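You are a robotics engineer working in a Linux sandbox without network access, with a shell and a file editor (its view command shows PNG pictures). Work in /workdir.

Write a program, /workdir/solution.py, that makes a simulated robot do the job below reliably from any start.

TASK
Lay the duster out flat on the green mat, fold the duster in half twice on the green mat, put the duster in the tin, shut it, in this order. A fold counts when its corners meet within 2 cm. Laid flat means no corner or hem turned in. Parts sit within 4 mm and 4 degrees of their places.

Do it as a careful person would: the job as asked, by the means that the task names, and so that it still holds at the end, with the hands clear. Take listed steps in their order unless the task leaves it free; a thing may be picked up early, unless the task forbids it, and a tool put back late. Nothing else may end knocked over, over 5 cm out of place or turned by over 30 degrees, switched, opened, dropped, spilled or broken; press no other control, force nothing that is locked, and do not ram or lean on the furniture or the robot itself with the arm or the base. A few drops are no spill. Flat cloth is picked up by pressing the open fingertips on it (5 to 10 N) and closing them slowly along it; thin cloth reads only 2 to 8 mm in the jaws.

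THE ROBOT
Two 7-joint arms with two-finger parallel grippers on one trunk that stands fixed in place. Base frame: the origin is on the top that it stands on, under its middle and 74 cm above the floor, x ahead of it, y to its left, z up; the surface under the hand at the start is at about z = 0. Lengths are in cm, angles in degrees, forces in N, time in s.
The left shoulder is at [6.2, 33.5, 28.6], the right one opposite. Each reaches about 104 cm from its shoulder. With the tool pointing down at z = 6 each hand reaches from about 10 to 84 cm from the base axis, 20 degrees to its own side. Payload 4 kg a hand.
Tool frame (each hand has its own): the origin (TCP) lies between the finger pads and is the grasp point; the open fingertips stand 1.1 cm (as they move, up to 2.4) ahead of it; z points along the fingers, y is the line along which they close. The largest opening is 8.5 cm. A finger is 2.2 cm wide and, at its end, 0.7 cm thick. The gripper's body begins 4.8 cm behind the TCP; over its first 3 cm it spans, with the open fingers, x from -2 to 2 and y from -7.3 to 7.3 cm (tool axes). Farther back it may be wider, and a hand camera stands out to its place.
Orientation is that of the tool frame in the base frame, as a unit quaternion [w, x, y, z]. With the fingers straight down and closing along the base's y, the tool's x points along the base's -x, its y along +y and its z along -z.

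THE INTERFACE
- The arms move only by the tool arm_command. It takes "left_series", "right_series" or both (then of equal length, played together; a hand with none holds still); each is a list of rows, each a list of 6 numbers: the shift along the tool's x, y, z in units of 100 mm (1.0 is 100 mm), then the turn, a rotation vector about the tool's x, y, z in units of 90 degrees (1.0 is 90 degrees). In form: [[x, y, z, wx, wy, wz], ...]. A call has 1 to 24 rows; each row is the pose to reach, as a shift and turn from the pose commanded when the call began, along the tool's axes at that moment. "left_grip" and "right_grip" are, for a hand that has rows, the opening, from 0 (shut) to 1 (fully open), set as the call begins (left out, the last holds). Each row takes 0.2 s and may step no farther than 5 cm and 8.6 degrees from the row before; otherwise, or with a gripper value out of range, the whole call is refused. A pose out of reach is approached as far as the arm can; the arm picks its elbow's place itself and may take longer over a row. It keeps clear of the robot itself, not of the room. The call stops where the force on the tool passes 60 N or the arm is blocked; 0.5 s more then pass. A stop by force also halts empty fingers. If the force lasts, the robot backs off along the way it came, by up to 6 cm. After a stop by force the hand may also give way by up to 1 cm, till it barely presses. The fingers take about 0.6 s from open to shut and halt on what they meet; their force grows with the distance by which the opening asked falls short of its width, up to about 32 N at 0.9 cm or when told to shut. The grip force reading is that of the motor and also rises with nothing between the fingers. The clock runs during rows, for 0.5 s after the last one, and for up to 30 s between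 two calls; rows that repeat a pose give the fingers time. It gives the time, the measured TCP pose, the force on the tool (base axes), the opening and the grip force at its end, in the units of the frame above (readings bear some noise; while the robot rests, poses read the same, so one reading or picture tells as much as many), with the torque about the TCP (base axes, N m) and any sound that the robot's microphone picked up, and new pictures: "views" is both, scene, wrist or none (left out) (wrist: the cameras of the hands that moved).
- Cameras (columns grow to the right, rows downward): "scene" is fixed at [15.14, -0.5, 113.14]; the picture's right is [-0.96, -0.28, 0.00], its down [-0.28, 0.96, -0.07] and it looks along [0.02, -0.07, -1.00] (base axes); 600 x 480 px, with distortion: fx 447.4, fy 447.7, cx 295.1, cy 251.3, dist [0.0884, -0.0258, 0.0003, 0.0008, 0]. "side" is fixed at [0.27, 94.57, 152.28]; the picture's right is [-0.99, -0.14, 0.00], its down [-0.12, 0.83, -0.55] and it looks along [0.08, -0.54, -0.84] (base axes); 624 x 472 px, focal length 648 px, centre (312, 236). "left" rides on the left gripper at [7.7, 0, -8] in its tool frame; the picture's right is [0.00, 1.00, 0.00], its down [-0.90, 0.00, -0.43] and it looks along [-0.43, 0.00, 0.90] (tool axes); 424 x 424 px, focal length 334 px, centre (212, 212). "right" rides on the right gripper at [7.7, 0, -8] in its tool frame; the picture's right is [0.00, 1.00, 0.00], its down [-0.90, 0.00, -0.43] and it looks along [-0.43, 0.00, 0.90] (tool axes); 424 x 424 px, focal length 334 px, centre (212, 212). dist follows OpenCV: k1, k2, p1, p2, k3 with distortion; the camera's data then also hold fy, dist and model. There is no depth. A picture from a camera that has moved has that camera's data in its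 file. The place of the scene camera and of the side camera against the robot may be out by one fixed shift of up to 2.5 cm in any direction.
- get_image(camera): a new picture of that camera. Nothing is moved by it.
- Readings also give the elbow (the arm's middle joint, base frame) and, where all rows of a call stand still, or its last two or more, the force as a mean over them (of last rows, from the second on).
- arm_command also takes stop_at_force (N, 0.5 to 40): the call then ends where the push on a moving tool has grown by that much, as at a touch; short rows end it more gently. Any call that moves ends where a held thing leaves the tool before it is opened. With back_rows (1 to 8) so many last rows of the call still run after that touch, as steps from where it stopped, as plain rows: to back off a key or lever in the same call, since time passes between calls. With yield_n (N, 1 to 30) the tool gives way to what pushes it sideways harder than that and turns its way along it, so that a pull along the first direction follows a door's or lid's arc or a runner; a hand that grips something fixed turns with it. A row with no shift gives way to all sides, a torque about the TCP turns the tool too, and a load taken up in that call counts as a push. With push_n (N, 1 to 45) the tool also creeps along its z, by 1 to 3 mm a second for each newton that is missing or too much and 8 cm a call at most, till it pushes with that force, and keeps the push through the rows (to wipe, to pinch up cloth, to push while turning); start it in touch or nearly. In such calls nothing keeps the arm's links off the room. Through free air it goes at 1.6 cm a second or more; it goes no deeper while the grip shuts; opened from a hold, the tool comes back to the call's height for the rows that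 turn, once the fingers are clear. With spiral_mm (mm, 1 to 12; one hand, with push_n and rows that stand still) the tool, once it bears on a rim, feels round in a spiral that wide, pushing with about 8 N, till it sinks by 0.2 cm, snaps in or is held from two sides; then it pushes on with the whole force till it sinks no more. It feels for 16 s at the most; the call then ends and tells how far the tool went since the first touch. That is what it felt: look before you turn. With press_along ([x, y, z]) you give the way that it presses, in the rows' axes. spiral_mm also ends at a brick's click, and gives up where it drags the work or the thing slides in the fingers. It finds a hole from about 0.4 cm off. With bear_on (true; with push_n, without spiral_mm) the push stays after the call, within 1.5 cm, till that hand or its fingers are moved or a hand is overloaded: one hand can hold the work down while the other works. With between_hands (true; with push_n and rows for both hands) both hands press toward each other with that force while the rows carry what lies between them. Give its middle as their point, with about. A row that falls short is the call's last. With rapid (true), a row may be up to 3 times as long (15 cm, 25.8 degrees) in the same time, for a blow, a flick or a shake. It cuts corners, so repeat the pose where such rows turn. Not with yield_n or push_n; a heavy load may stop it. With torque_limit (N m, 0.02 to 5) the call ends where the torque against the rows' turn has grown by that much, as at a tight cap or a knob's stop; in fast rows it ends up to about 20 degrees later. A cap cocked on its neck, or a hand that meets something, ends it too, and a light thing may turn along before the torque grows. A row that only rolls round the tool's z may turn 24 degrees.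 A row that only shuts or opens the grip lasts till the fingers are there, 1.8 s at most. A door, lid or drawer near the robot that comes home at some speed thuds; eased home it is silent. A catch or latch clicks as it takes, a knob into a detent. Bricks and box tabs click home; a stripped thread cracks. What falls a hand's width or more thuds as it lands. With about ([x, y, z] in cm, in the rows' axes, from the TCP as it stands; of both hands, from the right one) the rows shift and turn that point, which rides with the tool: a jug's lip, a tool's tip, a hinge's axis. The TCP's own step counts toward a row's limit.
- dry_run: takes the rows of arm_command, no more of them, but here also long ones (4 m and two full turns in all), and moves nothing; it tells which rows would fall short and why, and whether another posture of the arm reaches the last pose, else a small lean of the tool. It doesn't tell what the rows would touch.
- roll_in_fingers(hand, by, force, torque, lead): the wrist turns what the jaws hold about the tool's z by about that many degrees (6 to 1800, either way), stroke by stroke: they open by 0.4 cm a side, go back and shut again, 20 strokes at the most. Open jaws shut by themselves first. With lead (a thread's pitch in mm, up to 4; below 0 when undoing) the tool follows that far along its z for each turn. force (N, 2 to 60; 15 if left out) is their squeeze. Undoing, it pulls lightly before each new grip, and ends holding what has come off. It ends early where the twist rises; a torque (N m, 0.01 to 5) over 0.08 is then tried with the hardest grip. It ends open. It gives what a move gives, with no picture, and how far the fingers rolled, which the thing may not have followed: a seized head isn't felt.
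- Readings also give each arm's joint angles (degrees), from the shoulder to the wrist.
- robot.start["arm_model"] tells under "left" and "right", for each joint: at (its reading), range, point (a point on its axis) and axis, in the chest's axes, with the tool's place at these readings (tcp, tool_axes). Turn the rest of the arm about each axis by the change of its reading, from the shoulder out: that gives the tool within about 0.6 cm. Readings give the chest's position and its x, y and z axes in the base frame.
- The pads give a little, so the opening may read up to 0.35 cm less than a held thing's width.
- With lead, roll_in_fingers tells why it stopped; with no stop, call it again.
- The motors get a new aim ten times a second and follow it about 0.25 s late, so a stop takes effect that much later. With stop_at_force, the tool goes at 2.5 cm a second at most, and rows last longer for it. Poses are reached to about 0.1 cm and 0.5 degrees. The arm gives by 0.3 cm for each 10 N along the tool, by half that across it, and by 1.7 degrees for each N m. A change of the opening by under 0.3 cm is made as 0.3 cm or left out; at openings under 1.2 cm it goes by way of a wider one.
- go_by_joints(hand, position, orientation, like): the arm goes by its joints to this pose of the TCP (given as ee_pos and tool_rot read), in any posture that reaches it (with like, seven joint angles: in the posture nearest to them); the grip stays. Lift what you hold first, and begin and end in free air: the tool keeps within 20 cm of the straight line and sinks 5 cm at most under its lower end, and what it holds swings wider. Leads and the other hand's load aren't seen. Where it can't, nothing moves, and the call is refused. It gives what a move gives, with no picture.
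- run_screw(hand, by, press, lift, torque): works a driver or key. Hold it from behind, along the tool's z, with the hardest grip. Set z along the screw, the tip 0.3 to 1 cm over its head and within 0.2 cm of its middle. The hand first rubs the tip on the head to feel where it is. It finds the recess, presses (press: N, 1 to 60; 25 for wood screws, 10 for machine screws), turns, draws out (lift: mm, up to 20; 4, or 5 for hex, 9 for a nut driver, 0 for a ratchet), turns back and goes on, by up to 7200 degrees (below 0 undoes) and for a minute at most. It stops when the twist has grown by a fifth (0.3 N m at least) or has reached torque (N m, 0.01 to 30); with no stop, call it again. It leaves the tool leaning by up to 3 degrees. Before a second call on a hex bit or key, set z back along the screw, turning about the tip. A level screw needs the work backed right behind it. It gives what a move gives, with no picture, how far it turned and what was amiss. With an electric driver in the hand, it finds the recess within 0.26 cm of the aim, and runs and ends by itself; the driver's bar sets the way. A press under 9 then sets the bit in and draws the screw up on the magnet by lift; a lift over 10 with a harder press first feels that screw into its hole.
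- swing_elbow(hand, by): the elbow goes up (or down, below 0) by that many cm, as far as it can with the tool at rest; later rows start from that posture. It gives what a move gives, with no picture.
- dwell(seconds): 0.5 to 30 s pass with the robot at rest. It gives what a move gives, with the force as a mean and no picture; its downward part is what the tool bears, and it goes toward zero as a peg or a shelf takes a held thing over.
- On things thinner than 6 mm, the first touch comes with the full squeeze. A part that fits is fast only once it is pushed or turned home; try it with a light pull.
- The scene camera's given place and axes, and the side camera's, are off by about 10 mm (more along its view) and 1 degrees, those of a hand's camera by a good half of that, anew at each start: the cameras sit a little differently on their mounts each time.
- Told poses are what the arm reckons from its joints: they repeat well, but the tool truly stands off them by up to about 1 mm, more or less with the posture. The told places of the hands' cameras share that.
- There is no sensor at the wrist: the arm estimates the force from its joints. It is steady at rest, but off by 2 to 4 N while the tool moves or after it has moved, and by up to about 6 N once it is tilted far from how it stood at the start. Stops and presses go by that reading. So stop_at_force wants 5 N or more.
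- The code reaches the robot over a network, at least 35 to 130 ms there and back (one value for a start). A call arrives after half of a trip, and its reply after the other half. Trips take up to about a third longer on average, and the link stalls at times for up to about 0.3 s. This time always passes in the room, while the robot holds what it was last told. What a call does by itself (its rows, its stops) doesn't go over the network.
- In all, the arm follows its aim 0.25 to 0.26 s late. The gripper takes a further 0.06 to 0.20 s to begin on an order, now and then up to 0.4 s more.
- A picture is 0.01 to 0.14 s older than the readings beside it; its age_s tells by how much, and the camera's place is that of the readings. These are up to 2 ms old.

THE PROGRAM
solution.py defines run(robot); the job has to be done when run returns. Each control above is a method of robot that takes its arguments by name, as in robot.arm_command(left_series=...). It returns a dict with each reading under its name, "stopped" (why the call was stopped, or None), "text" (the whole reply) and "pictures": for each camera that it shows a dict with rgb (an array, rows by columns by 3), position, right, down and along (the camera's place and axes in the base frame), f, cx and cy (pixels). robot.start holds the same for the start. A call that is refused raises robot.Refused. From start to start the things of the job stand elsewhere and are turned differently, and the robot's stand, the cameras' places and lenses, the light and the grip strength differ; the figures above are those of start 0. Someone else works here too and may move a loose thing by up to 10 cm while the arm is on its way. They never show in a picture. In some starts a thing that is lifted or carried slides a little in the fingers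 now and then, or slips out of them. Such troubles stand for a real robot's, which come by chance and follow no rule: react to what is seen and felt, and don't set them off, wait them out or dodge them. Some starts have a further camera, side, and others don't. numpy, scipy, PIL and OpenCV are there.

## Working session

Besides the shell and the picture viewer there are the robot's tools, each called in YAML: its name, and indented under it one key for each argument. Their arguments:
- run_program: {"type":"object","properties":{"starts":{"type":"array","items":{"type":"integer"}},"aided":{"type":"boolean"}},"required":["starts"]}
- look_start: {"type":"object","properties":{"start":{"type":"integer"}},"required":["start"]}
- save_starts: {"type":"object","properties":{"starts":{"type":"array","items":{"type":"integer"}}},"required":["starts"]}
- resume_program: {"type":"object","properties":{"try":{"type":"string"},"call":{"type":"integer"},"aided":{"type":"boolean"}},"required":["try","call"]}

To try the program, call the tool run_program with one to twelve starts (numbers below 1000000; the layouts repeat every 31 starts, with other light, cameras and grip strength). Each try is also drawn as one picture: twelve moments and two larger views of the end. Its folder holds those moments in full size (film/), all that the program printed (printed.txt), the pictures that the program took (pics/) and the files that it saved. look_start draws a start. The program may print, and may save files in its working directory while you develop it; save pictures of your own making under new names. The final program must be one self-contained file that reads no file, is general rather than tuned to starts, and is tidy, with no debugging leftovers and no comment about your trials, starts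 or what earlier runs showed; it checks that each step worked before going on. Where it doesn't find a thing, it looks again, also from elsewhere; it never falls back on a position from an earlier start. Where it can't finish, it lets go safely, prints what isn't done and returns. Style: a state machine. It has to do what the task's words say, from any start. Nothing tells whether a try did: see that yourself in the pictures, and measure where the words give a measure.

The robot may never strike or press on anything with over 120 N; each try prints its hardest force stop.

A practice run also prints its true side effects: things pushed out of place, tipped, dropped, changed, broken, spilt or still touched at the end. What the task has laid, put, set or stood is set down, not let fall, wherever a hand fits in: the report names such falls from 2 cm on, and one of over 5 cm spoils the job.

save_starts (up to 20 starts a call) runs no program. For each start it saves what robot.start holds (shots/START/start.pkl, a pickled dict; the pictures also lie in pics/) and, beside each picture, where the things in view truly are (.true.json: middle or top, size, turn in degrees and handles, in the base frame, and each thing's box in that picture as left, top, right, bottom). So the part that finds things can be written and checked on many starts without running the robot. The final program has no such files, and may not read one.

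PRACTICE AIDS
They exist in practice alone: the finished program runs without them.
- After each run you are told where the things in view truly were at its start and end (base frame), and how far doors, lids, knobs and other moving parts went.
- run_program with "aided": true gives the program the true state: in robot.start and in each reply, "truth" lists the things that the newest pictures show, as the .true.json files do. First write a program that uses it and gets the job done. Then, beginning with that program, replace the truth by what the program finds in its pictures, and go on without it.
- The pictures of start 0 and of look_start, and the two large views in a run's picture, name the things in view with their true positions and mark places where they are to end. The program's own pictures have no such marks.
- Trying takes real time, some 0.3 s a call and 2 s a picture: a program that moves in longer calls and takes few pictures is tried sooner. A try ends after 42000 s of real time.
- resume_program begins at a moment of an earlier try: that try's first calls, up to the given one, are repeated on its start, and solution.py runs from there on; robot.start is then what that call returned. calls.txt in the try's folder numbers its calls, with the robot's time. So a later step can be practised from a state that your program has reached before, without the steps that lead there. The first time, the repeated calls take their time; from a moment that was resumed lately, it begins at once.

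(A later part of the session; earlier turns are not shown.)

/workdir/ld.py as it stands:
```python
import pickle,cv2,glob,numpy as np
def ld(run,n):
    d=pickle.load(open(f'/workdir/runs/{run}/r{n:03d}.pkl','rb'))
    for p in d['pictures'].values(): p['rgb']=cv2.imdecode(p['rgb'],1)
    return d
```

run_program:
  starts: [1023,1028,1033,1038,1043,1048,1053,1027,1032,1037,1042,1047]

```text
start 1023: the program ran to its end; ended at 503 s after 250 calls; force stops 0; side effects: none; picture: runs/052_start1023/film.png
truly, at the start (base frame, cm): duster middle [10.2, -13.2, 2.0], its own corners [[6.0, -10.5, 0.1], [10.5, -23.5, 0.1], [14.7, -23.5, 0.1], [12.4, -1.9, 0.3]], 33% lying open; green mat top [15.0, 17.0, 0.2], turned -90.0 degrees; tin top [44.9, -7.2, 0.4], turned 54.0 degrees; tin middle [44.9, -7.2, 2.5], turned 54.0 degrees; tin lid middle [33.5, -42.2, 1.8], turned 7.0 degrees
truly, at the end (base frame, cm): duster middle [44.9, -8.1, 0.8], its own corners [[36.2, -10.3, 1.5], [35.9, -8.3, 1.0], [35.5, -9.3, 1.1], [35.7, -9.1, 0.9]], 27% lying open; green mat top [15.0, 17.0, 0.2], turned -90.0 degrees; tin top [44.9, -7.3, 0.4], turned 54.0 degrees; tin middle [44.9, -7.3, 2.5], turned 54.0 degrees; tin lid middle [45.0, -7.4, 6.1], turned -37.0 degrees; keypad phone leaflet middle [43.4, 64.0, 13.3], turned -90.0 degrees; new screen middle [24.0, 46.5, 1.3], turned -90.0 degrees; screen rest middle [23.5, 46.5, 0.6], turned -90.0 degrees; yellow scrap tray middle [8.0, 45.5, 1.3], turned -90.0 degrees

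start 1028: the program ran to its end; ended at 510 s after 251 calls; force stops 0; side effects: none; picture: runs/052_start1028/film.png
truly, at the start (base frame, cm): duster middle [7.7, -16.3, 1.8], its own corners [[2.5, -15.2, 0.1], [7.8, -26.5, 0.1], [8.5, -26.4, 0.5], [12.1, -3.9, 0.1]], 30% lying open; green mat top [15.0, 17.0, 0.2], turned -90.0 degrees; tin top [45.0, -8.5, 0.4], turned -13.0 degrees; tin middle [45.0, -8.5, 2.5], turned -13.0 degrees; tin lid middle [37.2, -36.5, 1.8], turned -63.0 degrees
truly, at the end (base frame, cm): duster middle [43.8, -9.7, 1.1], its own corners [[38.6, -2.6, 0.8], [38.8, -2.1, 0.6], [37.0, -3.9, 1.9], [37.3, -3.2, 0.5]], 25% lying open; green mat top [15.0, 17.0, 0.2], turned -90.0 degrees; tin top [45.0, -8.5, 0.4], turned -14.0 degrees; tin middle [45.0, -8.5, 2.5], turned -14.0 degrees; tin lid middle [44.9, -8.6, 6.1], turned -104.0 degrees; red battery cover middle [17.5, 64.0, 2.4], turned -90.0 degrees; inner frame middle [17.5, 64.0, 2.4], turned -90.0 degrees; keypad phone leaflet middle [43.4, 64.0, 13.3], turned -90.0 degrees; new screen middle [24.0, 46.5, 1.3], turned -90.0 degrees; screen rest middle [23.5, 46.5, 0.6], turned -90.0 degrees; yellow scrap tray middle [8.0, 45.5, 1.3], turned -90.0 degrees

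start 1033: the program ran to its end; ended at 484 s after 228 calls; force stops 0; side effects: none; picture: runs/052_start1033/film.png
truly, at the start (base frame, cm): duster middle [7.4, -15.2, 1.6], its own corners [[7.5, -13.6, 0.1], [4.7, -24.4, 0.4], [7.4, -26.1, 0.1], [15.8, -4.5, 0.1]], 36% lying open; green mat top [15.0, 17.0, 0.2], turned -90.0 degrees; tin top [42.0, -10.4, 0.4], turned 20.0 degrees; tin middle [42.0, -10.4, 2.5], turned 20.0 degrees; tin lid middle [32.5, -38.0, 1.8], turned -82.0 degrees
truly, at the end (base frame, cm): duster middle [41.7, -10.5, 1.0], its own corners [[33.1, -8.1, 1.5], [32.9, -7.3, 0.9], [33.3, -7.1, 0.8], [33.4, -6.9, 0.6]], 26% lying open; green mat top [15.0, 17.0, 0.2], turned -90.0 degrees; tin top [42.2, -10.5, 0.4], turned 20.0 degrees; tin middle [42.2, -10.5, 2.5], turned 20.0 degrees; tin lid middle [42.2, -10.5, 6.1], turned -69.0 degrees; keypad phone leaflet middle [43.4, 64.0, 13.3], turned -90.0 degrees; new screen middle [24.0, 46.5, 1.3], turned -90.0 degrees; screen rest middle [23.5, 46.5, 0.6], turned -90.0 degrees; yellow scrap tray middle [8.0, 45.5, 1.3], turned -90.0 degrees

start 1038: the program ran to its end; ended at 1525 s after 753 calls; force stops 0; side effects: none; picture: runs/052_start1038/film.png
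truly, at the start (base frame, cm): duster middle [8.5, -16.4, 1.4], its own corners [[6.7, -13.1, 0.1], [5.7, -26.5, 0.1], [8.9, -26.9, 0.1], [12.5, -7.2, 0.1]], 32% lying open; green mat top [15.0, 17.0, 0.2], turned -90.0 degrees; tin top [40.8, -14.2, 0.4], turned -88.0 degrees; tin middle [40.8, -14.2, 2.5], turned -88.0 degrees; tin lid middle [41.6, -40.0, 1.8], turned 34.0 degrees
truly, at the end (base frame, cm): duster middle [22.1, 15.4, 0.7], its own corners [[31.0, 28.1, 0.3], [7.3, 21.8, 0.5], [13.4, -1.3, 0.7], [34.2, 8.0, 0.1]], 85% lying open; green mat top [15.0, 17.0, 0.2], turned -90.0 degrees; tin top [54.9, -14.1, 0.4], turned -90.0 degrees; tin middle [54.9, -14.1, 2.5], turned -90.0 degrees; tin lid middle [41.6, -40.0, 1.8], turned 34.0 degrees; new screen middle [24.0, 46.5, 1.3], turned -90.0 degrees; screen rest middle [23.5, 46.5, 0.6], turned -90.0 degrees; yellow scrap tray middle [8.0, 45.5, 1.3], turned -90.0 degrees; red battery cover middle [17.5, 64.0, 2.4], turned -90.0 degrees; keypad phone leaflet middle [43.4, 64.0, 13.3], turned -90.0 degrees; inner frame middle [17.5, 64.0, 2.4], turned -90.0 degrees
spread: the left hand does not get through
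ENOUGH

start 1043: the program ran to its end; ended at 530 s after 254 calls; force stops 0; side effects: none; picture: runs/052_start1043/film.png
truly, at the start (base frame, cm): duster middle [9.0, -16.4, 1.8], its own corners [[4.9, -11.6, 0.1], [5.7, -23.6, 0.2], [12.4, -27.9, 0.1], [15.7, -4.9, 0.2]], 35% lying open; green mat top [15.0, 17.0, 0.2], turned -90.0 degrees; tin top [48.9, 2.0, 0.4], turned 79.0 degrees; tin middle [48.9, 2.0, 2.5], turned 79.0 degrees; tin lid middle [39.7, -37.2, 1.8], turned -146.0 degrees
truly, at the end (base frame, cm): duster middle [48.5, 1.1, 0.8], its own corners [[42.3, 7.2, 1.3], [43.4, 8.8, 0.9], [43.0, 8.8, 0.8], [43.3, 8.9, 0.5]], 26% lying open; green mat top [15.0, 17.0, 0.2], turned -90.0 degrees; tin top [49.0, 1.9, 0.4], turned 79.0 degrees; tin middle [49.0, 1.9, 2.5], turned 79.0 degrees; tin lid middle [49.1, 1.8, 6.1], turned 168.0 degrees; keypad phone leaflet middle [43.4, 64.0, 13.3], turned -90.0 degrees; new screen middle [24.0, 46.5, 1.3], turned -90.0 degrees; screen rest middle [23.5, 46.5, 0.6], turned -90.0 degrees; yellow scrap tray middle [8.0, 45.5, 1.3], turned -90.0 degrees

start 1048: the program ran to its end; ended at 548 s after 259 calls; force stops 0; side effects: none; picture: runs/052_start1048/film.png
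truly, at the start (base frame, cm): duster middle [9.7, -16.0, 1.7], its own corners [[5.2, -14.0, 0.1], [11.4, -25.3, 0.6], [14.9, -25.4, 0.1], [15.5, -3.2, 0.4]], 38% lying open; green mat top [15.0, 17.0, 0.2], turned -90.0 degrees; tin top [32.7, -11.6, 0.4], turned 98.0 degrees; tin middle [32.7, -11.6, 2.5], turned 98.0 degrees; tin lid middle [40.5, -36.8, 1.8], turned 87.0 degrees
truly, at the end (base frame, cm): duster middle [32.5, -10.9, 0.9], its own corners [[25.3, -6.5, 1.1], [25.2, -5.2, 0.8], [25.4, -5.5, 0.7], [26.0, -3.5, 0.9]], 26% lying open; green mat top [15.0, 17.0, 0.2], turned -90.0 degrees; tin top [32.7, -11.7, 0.4], turned 97.0 degrees; tin middle [32.7, -11.7, 2.5], turned 97.0 degrees; tin lid middle [32.7, -11.7, 6.1], turned 98.0 degrees; red battery cover middle [17.5, 64.0, 2.4], turned -90.0 degrees; inner frame middle [17.5, 64.0, 2.4], turned -90.0 degrees; keypad phone leaflet middle [43.4, 64.0, 13.3], turned -90.0 degrees; screen rest middle [23.5, 46.5, 0.6], turned -90.0 degrees; yellow scrap tray middle [8.0, 45.5, 1.3], turned -90.0 degrees
spread: the duster slipped out of the fingers

start 1053: the program ran to its end; ended at 496 s after 237 calls; force stops 0; side effects: none; picture: runs/052_start1053/film.png
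truly, at the start (base frame, cm): duster middle [4.5, -17.0, 2.1], its own corners [[-0.7, -15.0, 0.1], [4.2, -27.1, 0.8], [9.6, -25.7, 0.1], [8.7, -4.5, 0.1]], 34% lying open; green mat top [15.0, 17.0, 0.2], turned -90.0 degrees; tin top [37.7, -12.9, 0.4], turned 6.0 degrees; tin middle [37.7, -12.9, 2.5], turned 6.0 degrees; tin lid middle [22.5, -39.1, 1.8], turned 92.0 degrees
truly, at the end (base frame, cm): duster middle [37.1, -12.3, 0.8], its own corners [[30.1, -7.3, 1.0], [30.4, -6.1, 0.9], [29.5, -6.5, 0.6], [29.6, -6.3, 0.5]], 26% lying open; green mat top [15.0, 17.0, 0.2], turned -90.0 degrees; tin top [37.7, -12.9, 0.4], turned 5.0 degrees; tin middle [37.7, -12.9, 2.5], turned 5.0 degrees; tin lid middle [37.8, -13.0, 6.1], turned 95.0 degrees; red battery cover middle [17.5, 64.0, 2.4], turned -90.0 degrees; inner frame middle [17.5, 64.0, 2.4], turned -90.0 degrees; keypad phone leaflet middle [43.4, 64.0, 13.3], turned -90.0 degrees; new screen middle [24.0, 46.5, 1.3], turned -90.0 degrees; screen rest middle [23.5, 46.5, 0.6], turned -90.0 degrees; yellow scrap tray middle [8.0, 45.5, 1.3], turned -90.0 degrees

start 1027: the program ran to its end; ended at 548 s after 259 calls; force stops 0; side effects: none; picture: runs/052_start1027/film.png
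truly, at the start (base frame, cm): duster middle [9.5, -15.5, 1.7], its own corners [[5.4, -13.0, 0.1], [11.1, -24.6, 0.6], [14.1, -25.8, 0.5], [13.3, -2.4, 0.1]], 39% lying open; green mat top [15.0, 17.0, 0.2], turned -90.0 degrees; tin top [41.3, -15.0, 0.4], turned -140.0 degrees; tin middle [41.3, -15.0, 2.5], turned -140.0 degrees; tin lid middle [27.8, -41.8, 1.8], turned -78.0 degrees
truly, at the end (base frame, cm): duster middle [42.2, -15.9, 1.3], its own corners [[33.0, -15.5, 0.9], [43.7, -19.8, 3.0], [32.4, -15.5, 0.8], [32.5, -13.6, 0.6]], 25% lying open; green mat top [15.0, 17.0, 0.2], turned -90.0 degrees; tin top [41.6, -15.1, 0.4], turned -140.0 degrees; tin middle [41.6, -15.1, 2.5], turned -140.0 degrees; tin lid middle [41.6, -15.3, 6.1], turned -50.0 degrees; red battery cover middle [17.5, 64.0, 2.4], turned -90.0 degrees; inner frame middle [17.5, 64.0, 2.4], turned -90.0 degrees; keypad phone leaflet middle [43.4, 64.0, 13.3], turned -90.0 degrees; new screen middle [24.0, 46.5, 1.3], turned -90.0 degrees; screen rest middle [23.5, 46.5, 0.6], turned -90.0 degrees; yellow scrap tray middle [8.0, 45.5, 1.3], turned -90.0 degrees
spread: the duster slipped out of the fingers

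start 1032: the program ran to its end; ended at 592 s after 305 calls; force stops 0; side effects: none; picture: runs/052_start1032/film.png
truly, at the start (base frame, cm): duster middle [10.0, -14.5, 1.8], its own corners [[5.1, -11.8, 0.1], [12.5, -23.7, 0.1], [12.6, -24.7, 0.1], [13.1, -2.9, 0.3]], 33% lying open; green mat top [15.0, 17.0, 0.2], turned -90.0 degrees; tin top [43.8, -10.2, 0.4], turned -142.0 degrees; tin middle [43.8, -10.2, 2.5], turned -142.0 degrees; tin lid middle [36.9, -37.2, 1.8], turned -91.0 degrees
truly, at the end (base frame, cm): duster middle [43.4, -10.1, 0.8], its own corners [[34.9, -9.6, 1.0], [34.5, -7.8, 0.8], [34.0, -8.8, 0.7], [34.1, -8.8, 0.5]], 27% lying open; green mat top [15.0, 17.0, 0.2], turned -90.0 degrees; tin top [43.9, -10.1, 0.4], turned -143.0 degrees; tin middle [43.9, -10.1, 2.5], turned -143.0 degrees; tin lid middle [44.0, -10.2, 6.1], turned -53.0 degrees; red battery cover middle [17.5, 64.0, 2.4], turned -90.0 degrees; inner frame middle [17.5, 64.0, 2.4], turned -90.0 degrees; keypad phone leaflet middle [43.4, 64.0, 13.3], turned -90.0 degrees; new screen middle [24.0, 46.5, 1.3], turned -90.0 degrees; screen rest middle [23.5, 46.5, 0.6], turned -90.0 degrees; yellow scrap tray middle [8.0, 45.5, 1.3], turned -90.0 degrees

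start 1037: the program ran to its end; ended at 483 s after 232 calls; force stops 0; side effects: none; picture: runs/052_start1037/film.png
truly, at the start (base frame, cm): duster middle [11.2, -17.8, 1.9], its own corners [[6.4, -14.6, 0.1], [10.1, -27.7, 0.6], [17.0, -27.5, 0.2], [15.0, -5.8, 0.2]], 35% lying open; green mat top [15.0, 17.0, 0.2], turned -90.0 degrees; tin top [42.4, -2.8, 0.5], turned -135.0 degrees; tin middle [42.5, -2.8, 2.6], turned -135.0 degrees; tin lid middle [23.4, -43.1, 1.8], turned 97.0 degrees
truly, at the end (base frame, cm): duster middle [43.0, -2.1, 0.9], its own corners [[42.9, 6.2, 1.9], [43.8, 7.0, 1.6], [43.4, 7.4, 0.9], [43.4, 7.2, 0.7]], 27% lying open; green mat top [15.0, 17.0, 0.2], turned -90.0 degrees; tin top [42.6, -2.8, 0.5], turned -135.0 degrees; tin middle [42.6, -2.8, 2.6], turned -135.0 degrees; tin lid middle [42.6, -2.9, 6.2], turned 135.0 degrees; red battery cover middle [17.5, 64.0, 2.4], turned -90.0 degrees; inner frame middle [17.5, 64.0, 2.4], turned -90.0 degrees; keypad phone leaflet middle [43.4, 64.0, 13.3], turned -90.0 degrees; new screen middle [24.0, 46.5, 1.3], turned -90.0 degrees; screen rest middle [23.5, 46.5, 0.6], turned -90.0 degrees; yellow scrap tray middle [8.0, 45.5, 1.3], turned -90.0 degrees

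start 1042: the program ran to its end; ended at 543 s after 269 calls; force stops 0; side effects: none; picture: runs/052_start1042/film.png
truly, at the start (base frame, cm): duster middle [11.2, -17.8, 1.9], its own corners [[6.4, -14.6, 0.1], [10.1, -27.7, 0.6], [17.0, -27.5, 0.2], [15.0, -5.8, 0.2]], 35% lying open; green mat top [15.0, 17.0, 0.2], turned -90.0 degrees; tin top [32.1, -17.3, 0.4], turned -89.0 degrees; tin middle [32.1, -17.3, 2.5], turned -89.0 degrees; tin lid middle [29.7, -44.1, 1.8], turned 13.0 degrees
truly, at the end (base frame, cm): duster middle [31.7, -18.3, 0.9], its own corners [[24.4, -13.7, 1.6], [25.0, -12.6, 1.0], [24.4, -11.8, 0.7], [24.9, -11.6, 0.5]], 26% lying open; green mat top [15.0, 17.0, 0.2], turned -90.0 degrees; tin top [32.3, -17.4, 0.4], turned -89.0 degrees; tin middle [32.3, -17.4, 2.5], turned -89.0 degrees; tin lid middle [32.2, -17.4, 6.1], turned 1.0 degrees; red battery cover middle [17.5, 64.0, 2.4], turned -90.0 degrees; inner frame middle [17.5, 64.0, 2.4], turned -90.0 degrees; keypad phone leaflet middle [43.4, 64.0, 13.3], turned -90.0 degrees; new screen middle [24.0, 46.5, 1.3], turned -90.0 degrees; screen rest middle [23.5, 46.5, 0.6], turned -90.0 degrees; yellow scrap tray middle [8.0, 45.5, 1.3], turned -90.0 degrees
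shut: the lid's knob does not come into the fingers

start 1047: the program ran to its end; ended at 511 s after 245 calls; force stops 0; side effects: none; picture: runs/052_start1047/film.png
truly, at the start (base frame, cm): duster middle [4.1, -18.0, 2.1], its own corners [[-0.3, -13.9, 0.1], [-0.1, -26.7, 0.2], [2.4, -25.2, 2.5], [12.0, -6.0, 0.2]], 32% lying open; green mat top [15.0, 17.0, 0.2], turned -90.0 degrees; tin top [43.0, -10.1, 0.4], turned -34.0 degrees; tin middle [43.0, -10.1, 2.5], turned -34.0 degrees; tin lid middle [40.8, -40.4, 1.8], turned -155.0 degrees
truly, at the end (base frame, cm): duster middle [43.3, -9.2, 0.8], its own corners [[41.2, -0.8, 0.9], [42.1, -0.1, 0.8], [41.2, 0.1, 0.6], [41.4, 0.0, 0.5]], 27% lying open; green mat top [15.0, 17.0, 0.2], turned -90.0 degrees; tin top [43.1, -10.1, 0.4], turned -34.0 degrees; tin middle [43.1, -10.1, 2.5], turned -34.0 degrees; tin lid middle [43.2, -10.0, 6.1], turned -123.0 degrees; keypad phone leaflet middle [43.4, 64.0, 13.3], turned -90.0 degrees; new screen middle [24.0, 46.5, 1.3], turned -90.0 degrees; screen rest middle [23.5, 46.5, 0.6], turned -90.0 degrees; yellow scrap tray middle [8.0, 45.5, 1.3], turned -90.0 degrees
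```

```bash
cd /workdir; for r in 1023 1028 1033 1038 1043 1048 1053 1027 1032 1037 1042 1047; do echo "== $r: $(grep -E '^(STATE|PRINT)' runs/052_start$r/log.txt | awk '{ if ($1=="STATE") printf "%s@%s(%d) ", $2,$5,$7; else printf "[%s] ", substr($0,7,60) }' | cut -c1-1300)"; done; cat st.py; cat t51.py
```

```text
== 1023: find_things@0(0) make_room@21(55) make_room@30(71) spread@32(74) spread@52(113) spread@89(191) spread@109(226) spread@119(247) fold_once@123(255) fold_twice@150(306) check_folds@195(397) put_back@198(400) put_back@208(424) stow@210(427) check_tin@234(472) shut@236(475) check_lid@246(494) 
== 1028: find_things@0(0) make_room@26(70) make_room@35(85) spread@37(88) spread@57(129) spread@92(205) spread@111(240) spread@120(258) fold_once@124(266) fold_twice@151(315) check_folds@196(403) put_back@199(408) put_back@209(433) stow@211(436) check_tin@235(482) shut@237(484) check_lid@247(503) 
== 1033: find_things@0(0) make_room@21(56) make_room@30(73) spread@32(76) spread@51(117) spread@86(194) spread@98(227) fold_once@100(231) fold_twice@127(282) check_folds@172(374) put_back@175(377) put_back@185(401) stow@187(404) check_tin@211(450) shut@213(452) check_lid@224(477) 
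== 1038: find_things@0(0) make_room@26(71) make_room@35(88) make_room@44(103) make_room@53(118) spread@55(120) spread@75(165) spread@111(247) spread@147(325) spread@183(396) spread@193(420) spread@241(509) spread@276(586) spread@309(659) spread@346(738) spread@359(763) spread@368(781) spread@378(800) spread@387(817) spread@397(836) spread@431(909) spread@441(933) spread@451(949) spread@460(964) spread@494(1024) spread@505(1049) spread@524(1086) spread@542(1116) spread@560(1149) spread@569(1167) spread@582(1191) [spread: the left hand does not get through] spread@601(1225) spread@636(1299) spread@649(1329) spread@667(1358) spread@685(1387) spread@717(1445) [ENOUGH] 
== 1043: find_things@0(0) make_room@21(56) make_room@30(72) spread@32(75) spread@64(135) spread@99(215) spread@111(248) fold_once@115(257) fold_twice@142(308) check_folds@187(402) put_back@189(406) put_back@198(424) put_back@209(443) stow@211(445) check_tin@235(494) shut@237(497) check_lid@248(519) 
== 1048: find_things@0(0) make_room@22(57) make_room@29(71) make_room@40(92) spread@42(96) [spread: the duster slipped out of the fingers] spread@62(135) spread@79(164) spread@116(245) spread@127(277) fold_once@129(281) fold_twice@156(332) check_folds@201(426) put_back@204(430) put_back@215(461) stow@217(465) check_tin@241(514) shut@243(516) check_lid@254(539) 
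== 1053: find_things@0(0) make_room@21(57) make_room@31(74) spread@33(77) spread@53(119) spread@88(193) spread@100(223) fold_once@102(227) fold_twice@129(276) check_folds@174(365) put_back@177(369) put_back@187(392) stow@189(395) check_tin@213(441) shut@215(443) check_lid@228(478) 
== 1027: find_things@0(0) make_room@21(57) make_room@28(70) make_room@39(90) spread@41(93) [spread: the duster slipped out of the fingers] spread@61(133) spread@78(162) spread@115(253) spread@126(284) fold_once@128(288) fold_twice@155(340) check_folds@200(431) put_back@203(435) put_back@213(461) stow@215(464) check_tin@239(512) shut@243(518) check_lid@253(538) 
== 1032: find_things@0(0) make_room@22(57) make_room@31(74) spread@33(76) spread@53(117) spread@88(187) spread@109(229) spread@127(260) spread@145(288) spread@163(314) spread@173(335) fold_once@177(343) fold_twice@204(393) check_folds@249(482) put_back@252(485) put_back@262(511) stow@264(513) check_tin@288(561) shut@290(563) check_lid@301(585) 
== 1037: find_things@0(0) make_room@21(54) make_room@30(71) spread@32(74) spread@52(112) spread@89(195) spread@100(224) fold_once@104(232) fold_twice@131(282) check_folds@176(371) put_back@179(376) put_back@189(401) stow@191(403) check_tin@215(449) shut@217(453) check_lid@228(475) 
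== 1042: find_things@0(0) make_room@21(56) make_room@30(72) spread@32(75) spread@52(116) spread@87(193) spread@99(223) spread@109(238) spread@127(269) fold_once@129(273) fold_twice@156(323) check_folds@201(413) put_back@204(418) put_back@214(441) stow@216(444) check_tin@240(490) shut@242(492) [shut: the lid's knob does not come into the fingers] shut@252(513) check_lid@264(533) 
== 1047: find_things@0(0) make_room@21(57) make_room@30(74) spread@32(76) spread@52(122) spread@87(202) spread@106(237) spread@115(255) fold_once@117(259) fold_twice@144(309) check_folds@189(400) put_back@192(404) put_back@202(429) stow@204(432) check_tin@228(479) shut@230(481) check_lid@241(503) 
# st.py SIZE COLS run[:from-to] ...: top-down picture at each find_duster, labelled with what followed
from off import *
import pickle,os
size,cols=int(sys.argv[1]),int(sys.argv[2]); cx,cy,reach=map(float,os.environ.get('A','20,14,27').split(',')); ims=[]
for run in sys.argv[3:]:
    lo,hi=0,9999
    if ':' in run: run,r=run.split(':'); lo,hi=map(int,r.split('-'))
    st=pickle.load(open(sorted(glob.glob(f'runs/{run}/state*.pk'))[-1],'rb')); items=[]; n=0; pics=[]; last=None
    for l in open(f'runs/{run}/log.txt'):
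        m=re.match(r'(\d+) \w+ t=',l)
        if m:
            n=int(m[1])
            if "'wrist'" in l: pics.append(n)
        if l.startswith('STATE'): pics=[]
        if l.startswith('== find_duster'): last=[pics[-1],[],re.search(r'Outline\((a\S+)',l)[1]]; items.append(last)
        if last and re.match(r'>> (drag|lay|tug|\w+)|STATE (fold|check|stow|put)|PRINT',l) and l.split()[1] not in('take','trail','stretch','release','let_go','move_tin'): last[1].append(l.split()[1][:8] if l[0]!='P' else '!')
    for n,acts,area in items:
        if not lo<=n<=hi: continue
        d=ld(run,n); r=R0(); r.start=d; a=Arms(r); c=[k for k in d['pictures'] if k in HANDS][0]; p=d['pictures'][c]
        s=Sight(p,st['gains'][c],st['fixes'][c],((),()),a.width(c)); s.rgb=p['rgb']; t={t['name']:t for t in d.get('truth',[])}.get('duster')
        o=Outline([s],(cx,cy) if not t or t['centre'][1]>-8 else t['centre'][:2],reach); o.rim=o.rim[:0]
        ims.append(draw(s,o,t and np.array(t['own_corners']),f"{run[9:]}.{n} {t and t['lies_open']} {area} {' '.join(acts)}",size))
    if os.environ.get('R'):
        while len(ims)%cols: ims.append(0*ims[0])
show(ims,cols)
# raw picture at check_tin with the true corners
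from off import *
import pickle
ims=[]
for run in sys.argv[3:]:
    L=open(f'runs/{run}/log.txt').read(); m=re.findall(r'STATE check_tin after call (\d+)',L)
    if not m: continue
    ns=[n for n in nums(run) if n>int(m[0])]
    if not ns: continue
    st=pickle.load(open(sorted(glob.glob(f'runs/{run}/state*.pk'))[-1],'rb'))
    d=ld(run,ns[0]); r=R0(); r.start=d; a=Arms(r); p=d['pictures']['right']; s=Sight(p,st['gains']['right'],st['fixes']['right'],((),()),a.width('right'))
    t={t['name']:t for t in d['truth']}; T=np.array(t['duster']['own_corners']); c=np.array([x for x in d['truth'] if x['name']=='tin' and 'centre' in x][0]['centre'])[:2]
    ty=[x for x in d['truth'] if x['name']=='tin' and 'centre' in x][0]['yaw']; yaw=nearest(ty,heading(T[:,:2].mean(0)-c)-135,90); R=Rect(c,yaw,1); n=int(sys.argv[1])
    g=np.linspace(-10,10,n); uv=np.stack(np.meshgrid(g,-g),-1); P=np.dstack([c+uv@R.axes(),np.full((n,n),1.2)])
    im=cv2.remap(p['rgb'],s.pixels(P).astype(np.float32),None,cv2.INTER_CUBIC); im=np.clip(im*(200/np.percentile(im,97)),0,255).astype(np.uint8)
    for k in np.argsort(T[:,2]):
        u=(T[k,:2]-c)@R.axes().T; cv2.circle(im,(int((u[0]+10)/20*n),int((10-u[1])/20*n)),2,(255,0,0),-1)
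    cv2.putText(im,run[9:],(4,14),0,.5,(255,255,255)); ims.append(im)
show(ims,int(sys.argv[2]))
```

```bash
cd /workdir; for r in 1023 1028 1033 1038 1043 1048 1053 1027 1032 1037 1042 1047; do echo "== $r"; grep -E '^(== misfit|== lies_in_tin|== put_lid_on|>> start_over)' runs/052_start$r/log.txt | sed 's/== //' | cut -c1-110; awk '/^STATE stow/{s=1} /^STATE check_tin/{s=0} s&&/^== pinch/{print prev} /^    r /{prev=$0}' runs/052_start$r/log.txt | cut -c1-90; done
```

```text
== 1023
misfit [R([24.07, 14.83] 90.9 [27.8, 14.1] t0.0)] -> [0.42 0.22]
misfit [R([24.33, 21.33] 89.7 [14.1, 14.1] t0.0)] -> [0.34 0.09]
misfit [R([24.39, 21.29] 89.7 [14.1, 14.1] t0.0)] -> [0.33 0.09]
lies_in_tin [. R([44.76, -7.38] 53.9 [18.5, 18.5] t5.0)] -> True
put_lid_on [. .] -> True
    r [24.5, 18.47, 3.27] F [0.6, -4.1, 2.5] w 0.88 38.6 q [62, 48, -11, 90, 10, 38, -78] 
== 1028
misfit [R([24.38, 14.87] 89.7 [27.8, 14.1] t0.0)] -> [0.37 0.19]
misfit [R([24.57, 21.68] -1.1 [14.1, 14.1] t0.0)] -> [0.24 0.21]
misfit [R([24.68, 21.7] 88.9 [14.1, 14.1] t0.0)] -> [0.26 0.21]
lies_in_tin [. R([44.89, -8.61] 75.8 [18.3, 18.3] t5.0)] -> True
put_lid_on [. .] -> True
    r [24.86, 18.57, 3.18] F [0.0, -0.3, -1.2] w 0.31 33.7 q [63, 48, -10, 90, 9, 38, -77]
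== 1033
misfit [R([24.3, 15.03] 90.3 [27.8, 14.1] t0.0)] -> [0.44 0.28]
misfit [R([24.18, 21.77] -0.1 [14.1, 14.1] t0.0)] -> [0.42 0.32]
misfit [R([24.15, 21.81] 0.1 [14.1, 14.1] t0.0)] -> [0.42 0.34]
lies_in_tin [. R([42.09, -10.56] 20.1 [18.5, 18.5] t5.0)] -> True
put_lid_on [. .] -> True
    r [24.21, 18.93, 3.4] F [0.1, -0.1, 0.8] w 0.33 42.0 q [62, 48, -13, 89, 12, 39, -80] 
== 1038
== 1043
misfit [R([24.23, 14.92] 90.1 [27.8, 14.1] t0.0)] -> [0.61 0.15]
misfit [R([24.03, 21.54] -1.3 [14.1, 14.1] t0.0)] -> [0.35 0.21]
misfit [R([24.06, 21.62] -1.4 [14.1, 14.1] t0.0)] -> [0.33 0.26]
lies_in_tin [. R([48.99, 1.82] 78.7 [18.4, 18.4] t5.0)] -> True
put_lid_on [. .] -> True
    r [24.13, 18.7, 3.79] F [-0.2, -1.6, 0.5] w 0.84 23.2 q [73, 46, 6, 90, -9, 38, -64] e
== 1048
misfit [R([24.32, 14.85] 90.6 [27.8, 14.1] t0.0)] -> [0.45 0.16]
misfit [R([24.19, 21.6] 0.2 [14.1, 14.1] t0.0)] -> [0.26 0.23]
misfit [R([24.14, 21.62] -0.0 [14.1, 14.1] t0.0)] -> [0.28 0.29]
lies_in_tin [. R([32.75, -11.69] 7.3 [18.5, 18.5] t5.0)] -> True
put_lid_on [. .] -> True
    r [24.28, 18.62, 3.18] F [0.9, -0.4, -0.4] w 1.0 14.3 q [68, 47, -1, 90, -2, 38, -68] 
== 1053
misfit [R([24.34, 14.9] 89.9 [27.8, 14.1] t0.0)] -> [0.66 0.12]
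misfit [R([24.66, 21.63] 88.1 [14.1, 14.1] t0.0)] -> [0.30 0.14]
misfit [R([24.65, 21.66] 178.1 [14.1, 14.1] t0.0)] -> [0.31 0.11]
lies_in_tin [. R([37.73, -12.98] 5.4 [18.4, 18.4] t5.0)] -> True
put_lid_on [. .] -> True
    r [24.7, 18.78, 3.32] F [-2.0, -1.6, -1.8] w 0.8 42.5 q [61, 48, -14, 89, 14, 39, -82]
== 1027
misfit [R([24.39, 14.91] 89.8 [27.8, 14.1] t0.0)] -> [0.40 0.20]
misfit [R([24.64, 21.41] 177.1 [14.1, 14.1] t0.0)] -> [0.33 0.20]
misfit [R([24.77, 21.19] 177.0 [14.1, 14.1] t0.0)] -> [0.33 0.20]
lies_in_tin [. R([41.64, -15.16] 39.6 [18.5, 18.5] t5.0)] -> True
put_lid_on [. .] -> True
    r [24.74, 18.51, 3.4] F [-0.5, 0.0, -0.4] w 0.48 44.0 q [58, 49, -18, 90, 19, 39, -87]
== 1032
misfit [R([24.42, 15.04] 89.4 [27.8, 14.1] t0.0)] -> [0.53 0.22]
misfit [R([24.77, 21.62] 87.4 [14.1, 14.1] t0.0)] -> [0.32 0.08]
misfit [R([24.77, 21.79] 87.4 [14.1, 14.1] t0.0)] -> [0.33 0.09]
lies_in_tin [. R([43.9, -10.21] 37.0 [18.3, 18.3] t5.0)] -> True
put_lid_on [. .] -> True
    r [24.77, 18.66, 3.35] F [-1.0, 0.3, -1.0] w 0.92 37.7 q [67, 47, -4, 90, 1, 38, -73] 
== 1037
misfit [R([24.45, 14.71] 90.1 [27.8, 14.1] t0.0)] -> [0.53 0.14]
misfit [R([24.47, 21.64] -0.5 [14.1, 14.1] t0.0)] -> [0.24 0.16]
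misfit [R([24.5, 21.47] -0.5 [14.1, 14.1] t0.0)] -> [0.24 0.17]
lies_in_tin [. R([42.62, -2.91] 45.2 [18.5, 18.5] t5.0)] -> True
put_lid_on [. .] -> True
    r [24.61, 18.52, 3.15] F [0.8, 1.8, 0.5] w 1.08 13.7 q [64, 48, -9, 90, 8, 37, -76] e 
== 1042
misfit [R([24.31, 15.15] 89.8 [27.8, 14.1] t0.0)] -> [0.51 0.06]
misfit [R([24.22, 21.7] -0.9 [14.1, 14.1] t0.0)] -> [0.37 0.07]
misfit [R([24.23, 21.77] 89.1 [14.1, 14.1] t0.0)] -> [0.37 0.08]
lies_in_tin [. R([32.21, -17.44] 0.9 [18.4, 18.4] t5.0)] -> True
put_lid_on [. .] -> True
    r [24.28, 19.14, 3.25] F [-0.9, 0.9, -0.5] w 0.71 18.8 q [58, 50, -19, 89, 20, 40, -86
== 1047
misfit [R([24.57, 14.95] 89.9 [27.8, 14.1] t0.0)] -> [0.41 0.29]
misfit [R([24.87, 21.71] 178.0 [14.1, 14.1] t0.0)] -> [0.28 0.12]
misfit [R([24.84, 21.69] 178.1 [14.1, 14.1] t0.0)] -> [0.30 0.13]
lies_in_tin [. R([43.15, -10.06] 56.0 [18.3, 18.3] t5.0)] -> True
put_lid_on [. .] -> True
    r [24.88, 18.69, 3.22] F [0.5, 0.0, 1.1] w 0.87 44.8 q [62, 48, -12, 90, 11, 38, -80] 
```

```bash
cd /workdir; cat off.py | head -40; A=20,14,25 python3 st.py 280 7 052_start1038
```

```text
import glob,re,sys,time
from ld import *
exec(''.join(open(f'/workdir/dev/{n}.py').read() for n in ('core','sight','cloth','arms','eyes')))
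class R0: pass
def nums(run): return sorted(int(f[-7:-4]) for f in glob.glob(f'/workdir/runs/{run}/r*.pkl'))
def replay(run,fixes=None,only=None):
    r=R0(); r.start=ld(run,0); a=Arms(r); e=Eyes(r,a); out={}
    if fixes: e.fixes.update(fixes)
    if r.start['time']>1:
        import pickle; e.gains=pickle.load(open(f'/workdir/cal{run.split("start")[1]}.pkl','rb'))[0]
    for n in nums(run)[1:]:
        if only and n not in only: continue
        d=ld(run,n)
        if 'left_ee_pos' in d: a.reading=d
        for c,p in d['pictures'].items():
            s=Sight(p,e.gains[c],e.fixes[c],e.hiding(c),a.width(c) if c in HANDS else None); s.rgb=p['rgb']; s.cam=c; s.truth={t['name']:t for t in d.get('truth',[])}; s.n=n
            out[n,c]=s
    return out,{t['name']:t for t in r.start.get('truth',[])}
def calib(run):
    S,T=replay(run); L=list(S.values())
    ch=Chart([L[2],L[5]],'green',(15,15),40,0.4).keep_largest(1.5); m0=bounding(ch.rim,0.2)
    mat,fx=calibrate([(s.cam,s) for s in L[1:8]],m0)
    for s in L[1:]: s.correct(fx[s.cam])
    return L,T
def topdown(s,ch,z=0.3):
    at=s.pixels(np.dstack([ch.xy,np.full(ch.xy.shape[:2],z)])).astype(np.float32)
    return cv2.remap(s.rgb[:,:,::-1],at,None,cv2.INTER_CUBIC)
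def px(ch,p): return tuple(int(v) for v in np.round((np.asarray(p)[:2]-ch.origin)/ch.cell))
def show(ims,cols):
    ims=[np.ascontiguousarray(i) for i in ims]
    while len(ims)%cols: ims.append(0*ims[0])
    cv2.imwrite('/workdir/m.png',np.vstack([np.hstack(ims[i:i+cols]) for i in range(0,len(ims),cols)]))
def upright(im): return np.ascontiguousarray(im.transpose(1,0,2)[::-1,::-1])
def draw(s,o,c=None,label='',size=530):
    im=upright(topdown(s,o)); k=size/len(im); im=cv2.resize(im,(size,size),interpolation=cv2.INTER_CUBIC)
    P=lambda p:tuple(int(v) for v in (size-(np.asarray(p)[:2]-o.origin)/o.cell*k-k/2)[::-1])
    for p,op in zip(o.rim[::3],o.open[::3]): cv2.circle(im,P(p),0,(255,0,0) if op else (0,0,255),-1)
    if c is not None:
        for i,p in enumerate(c): cv2.circle(im,P(p),2,(255,255,255),-1);cv2.putText(im,str(i),P(p),0,.45,(255,255,255),1)
    for t in o.tips:
```

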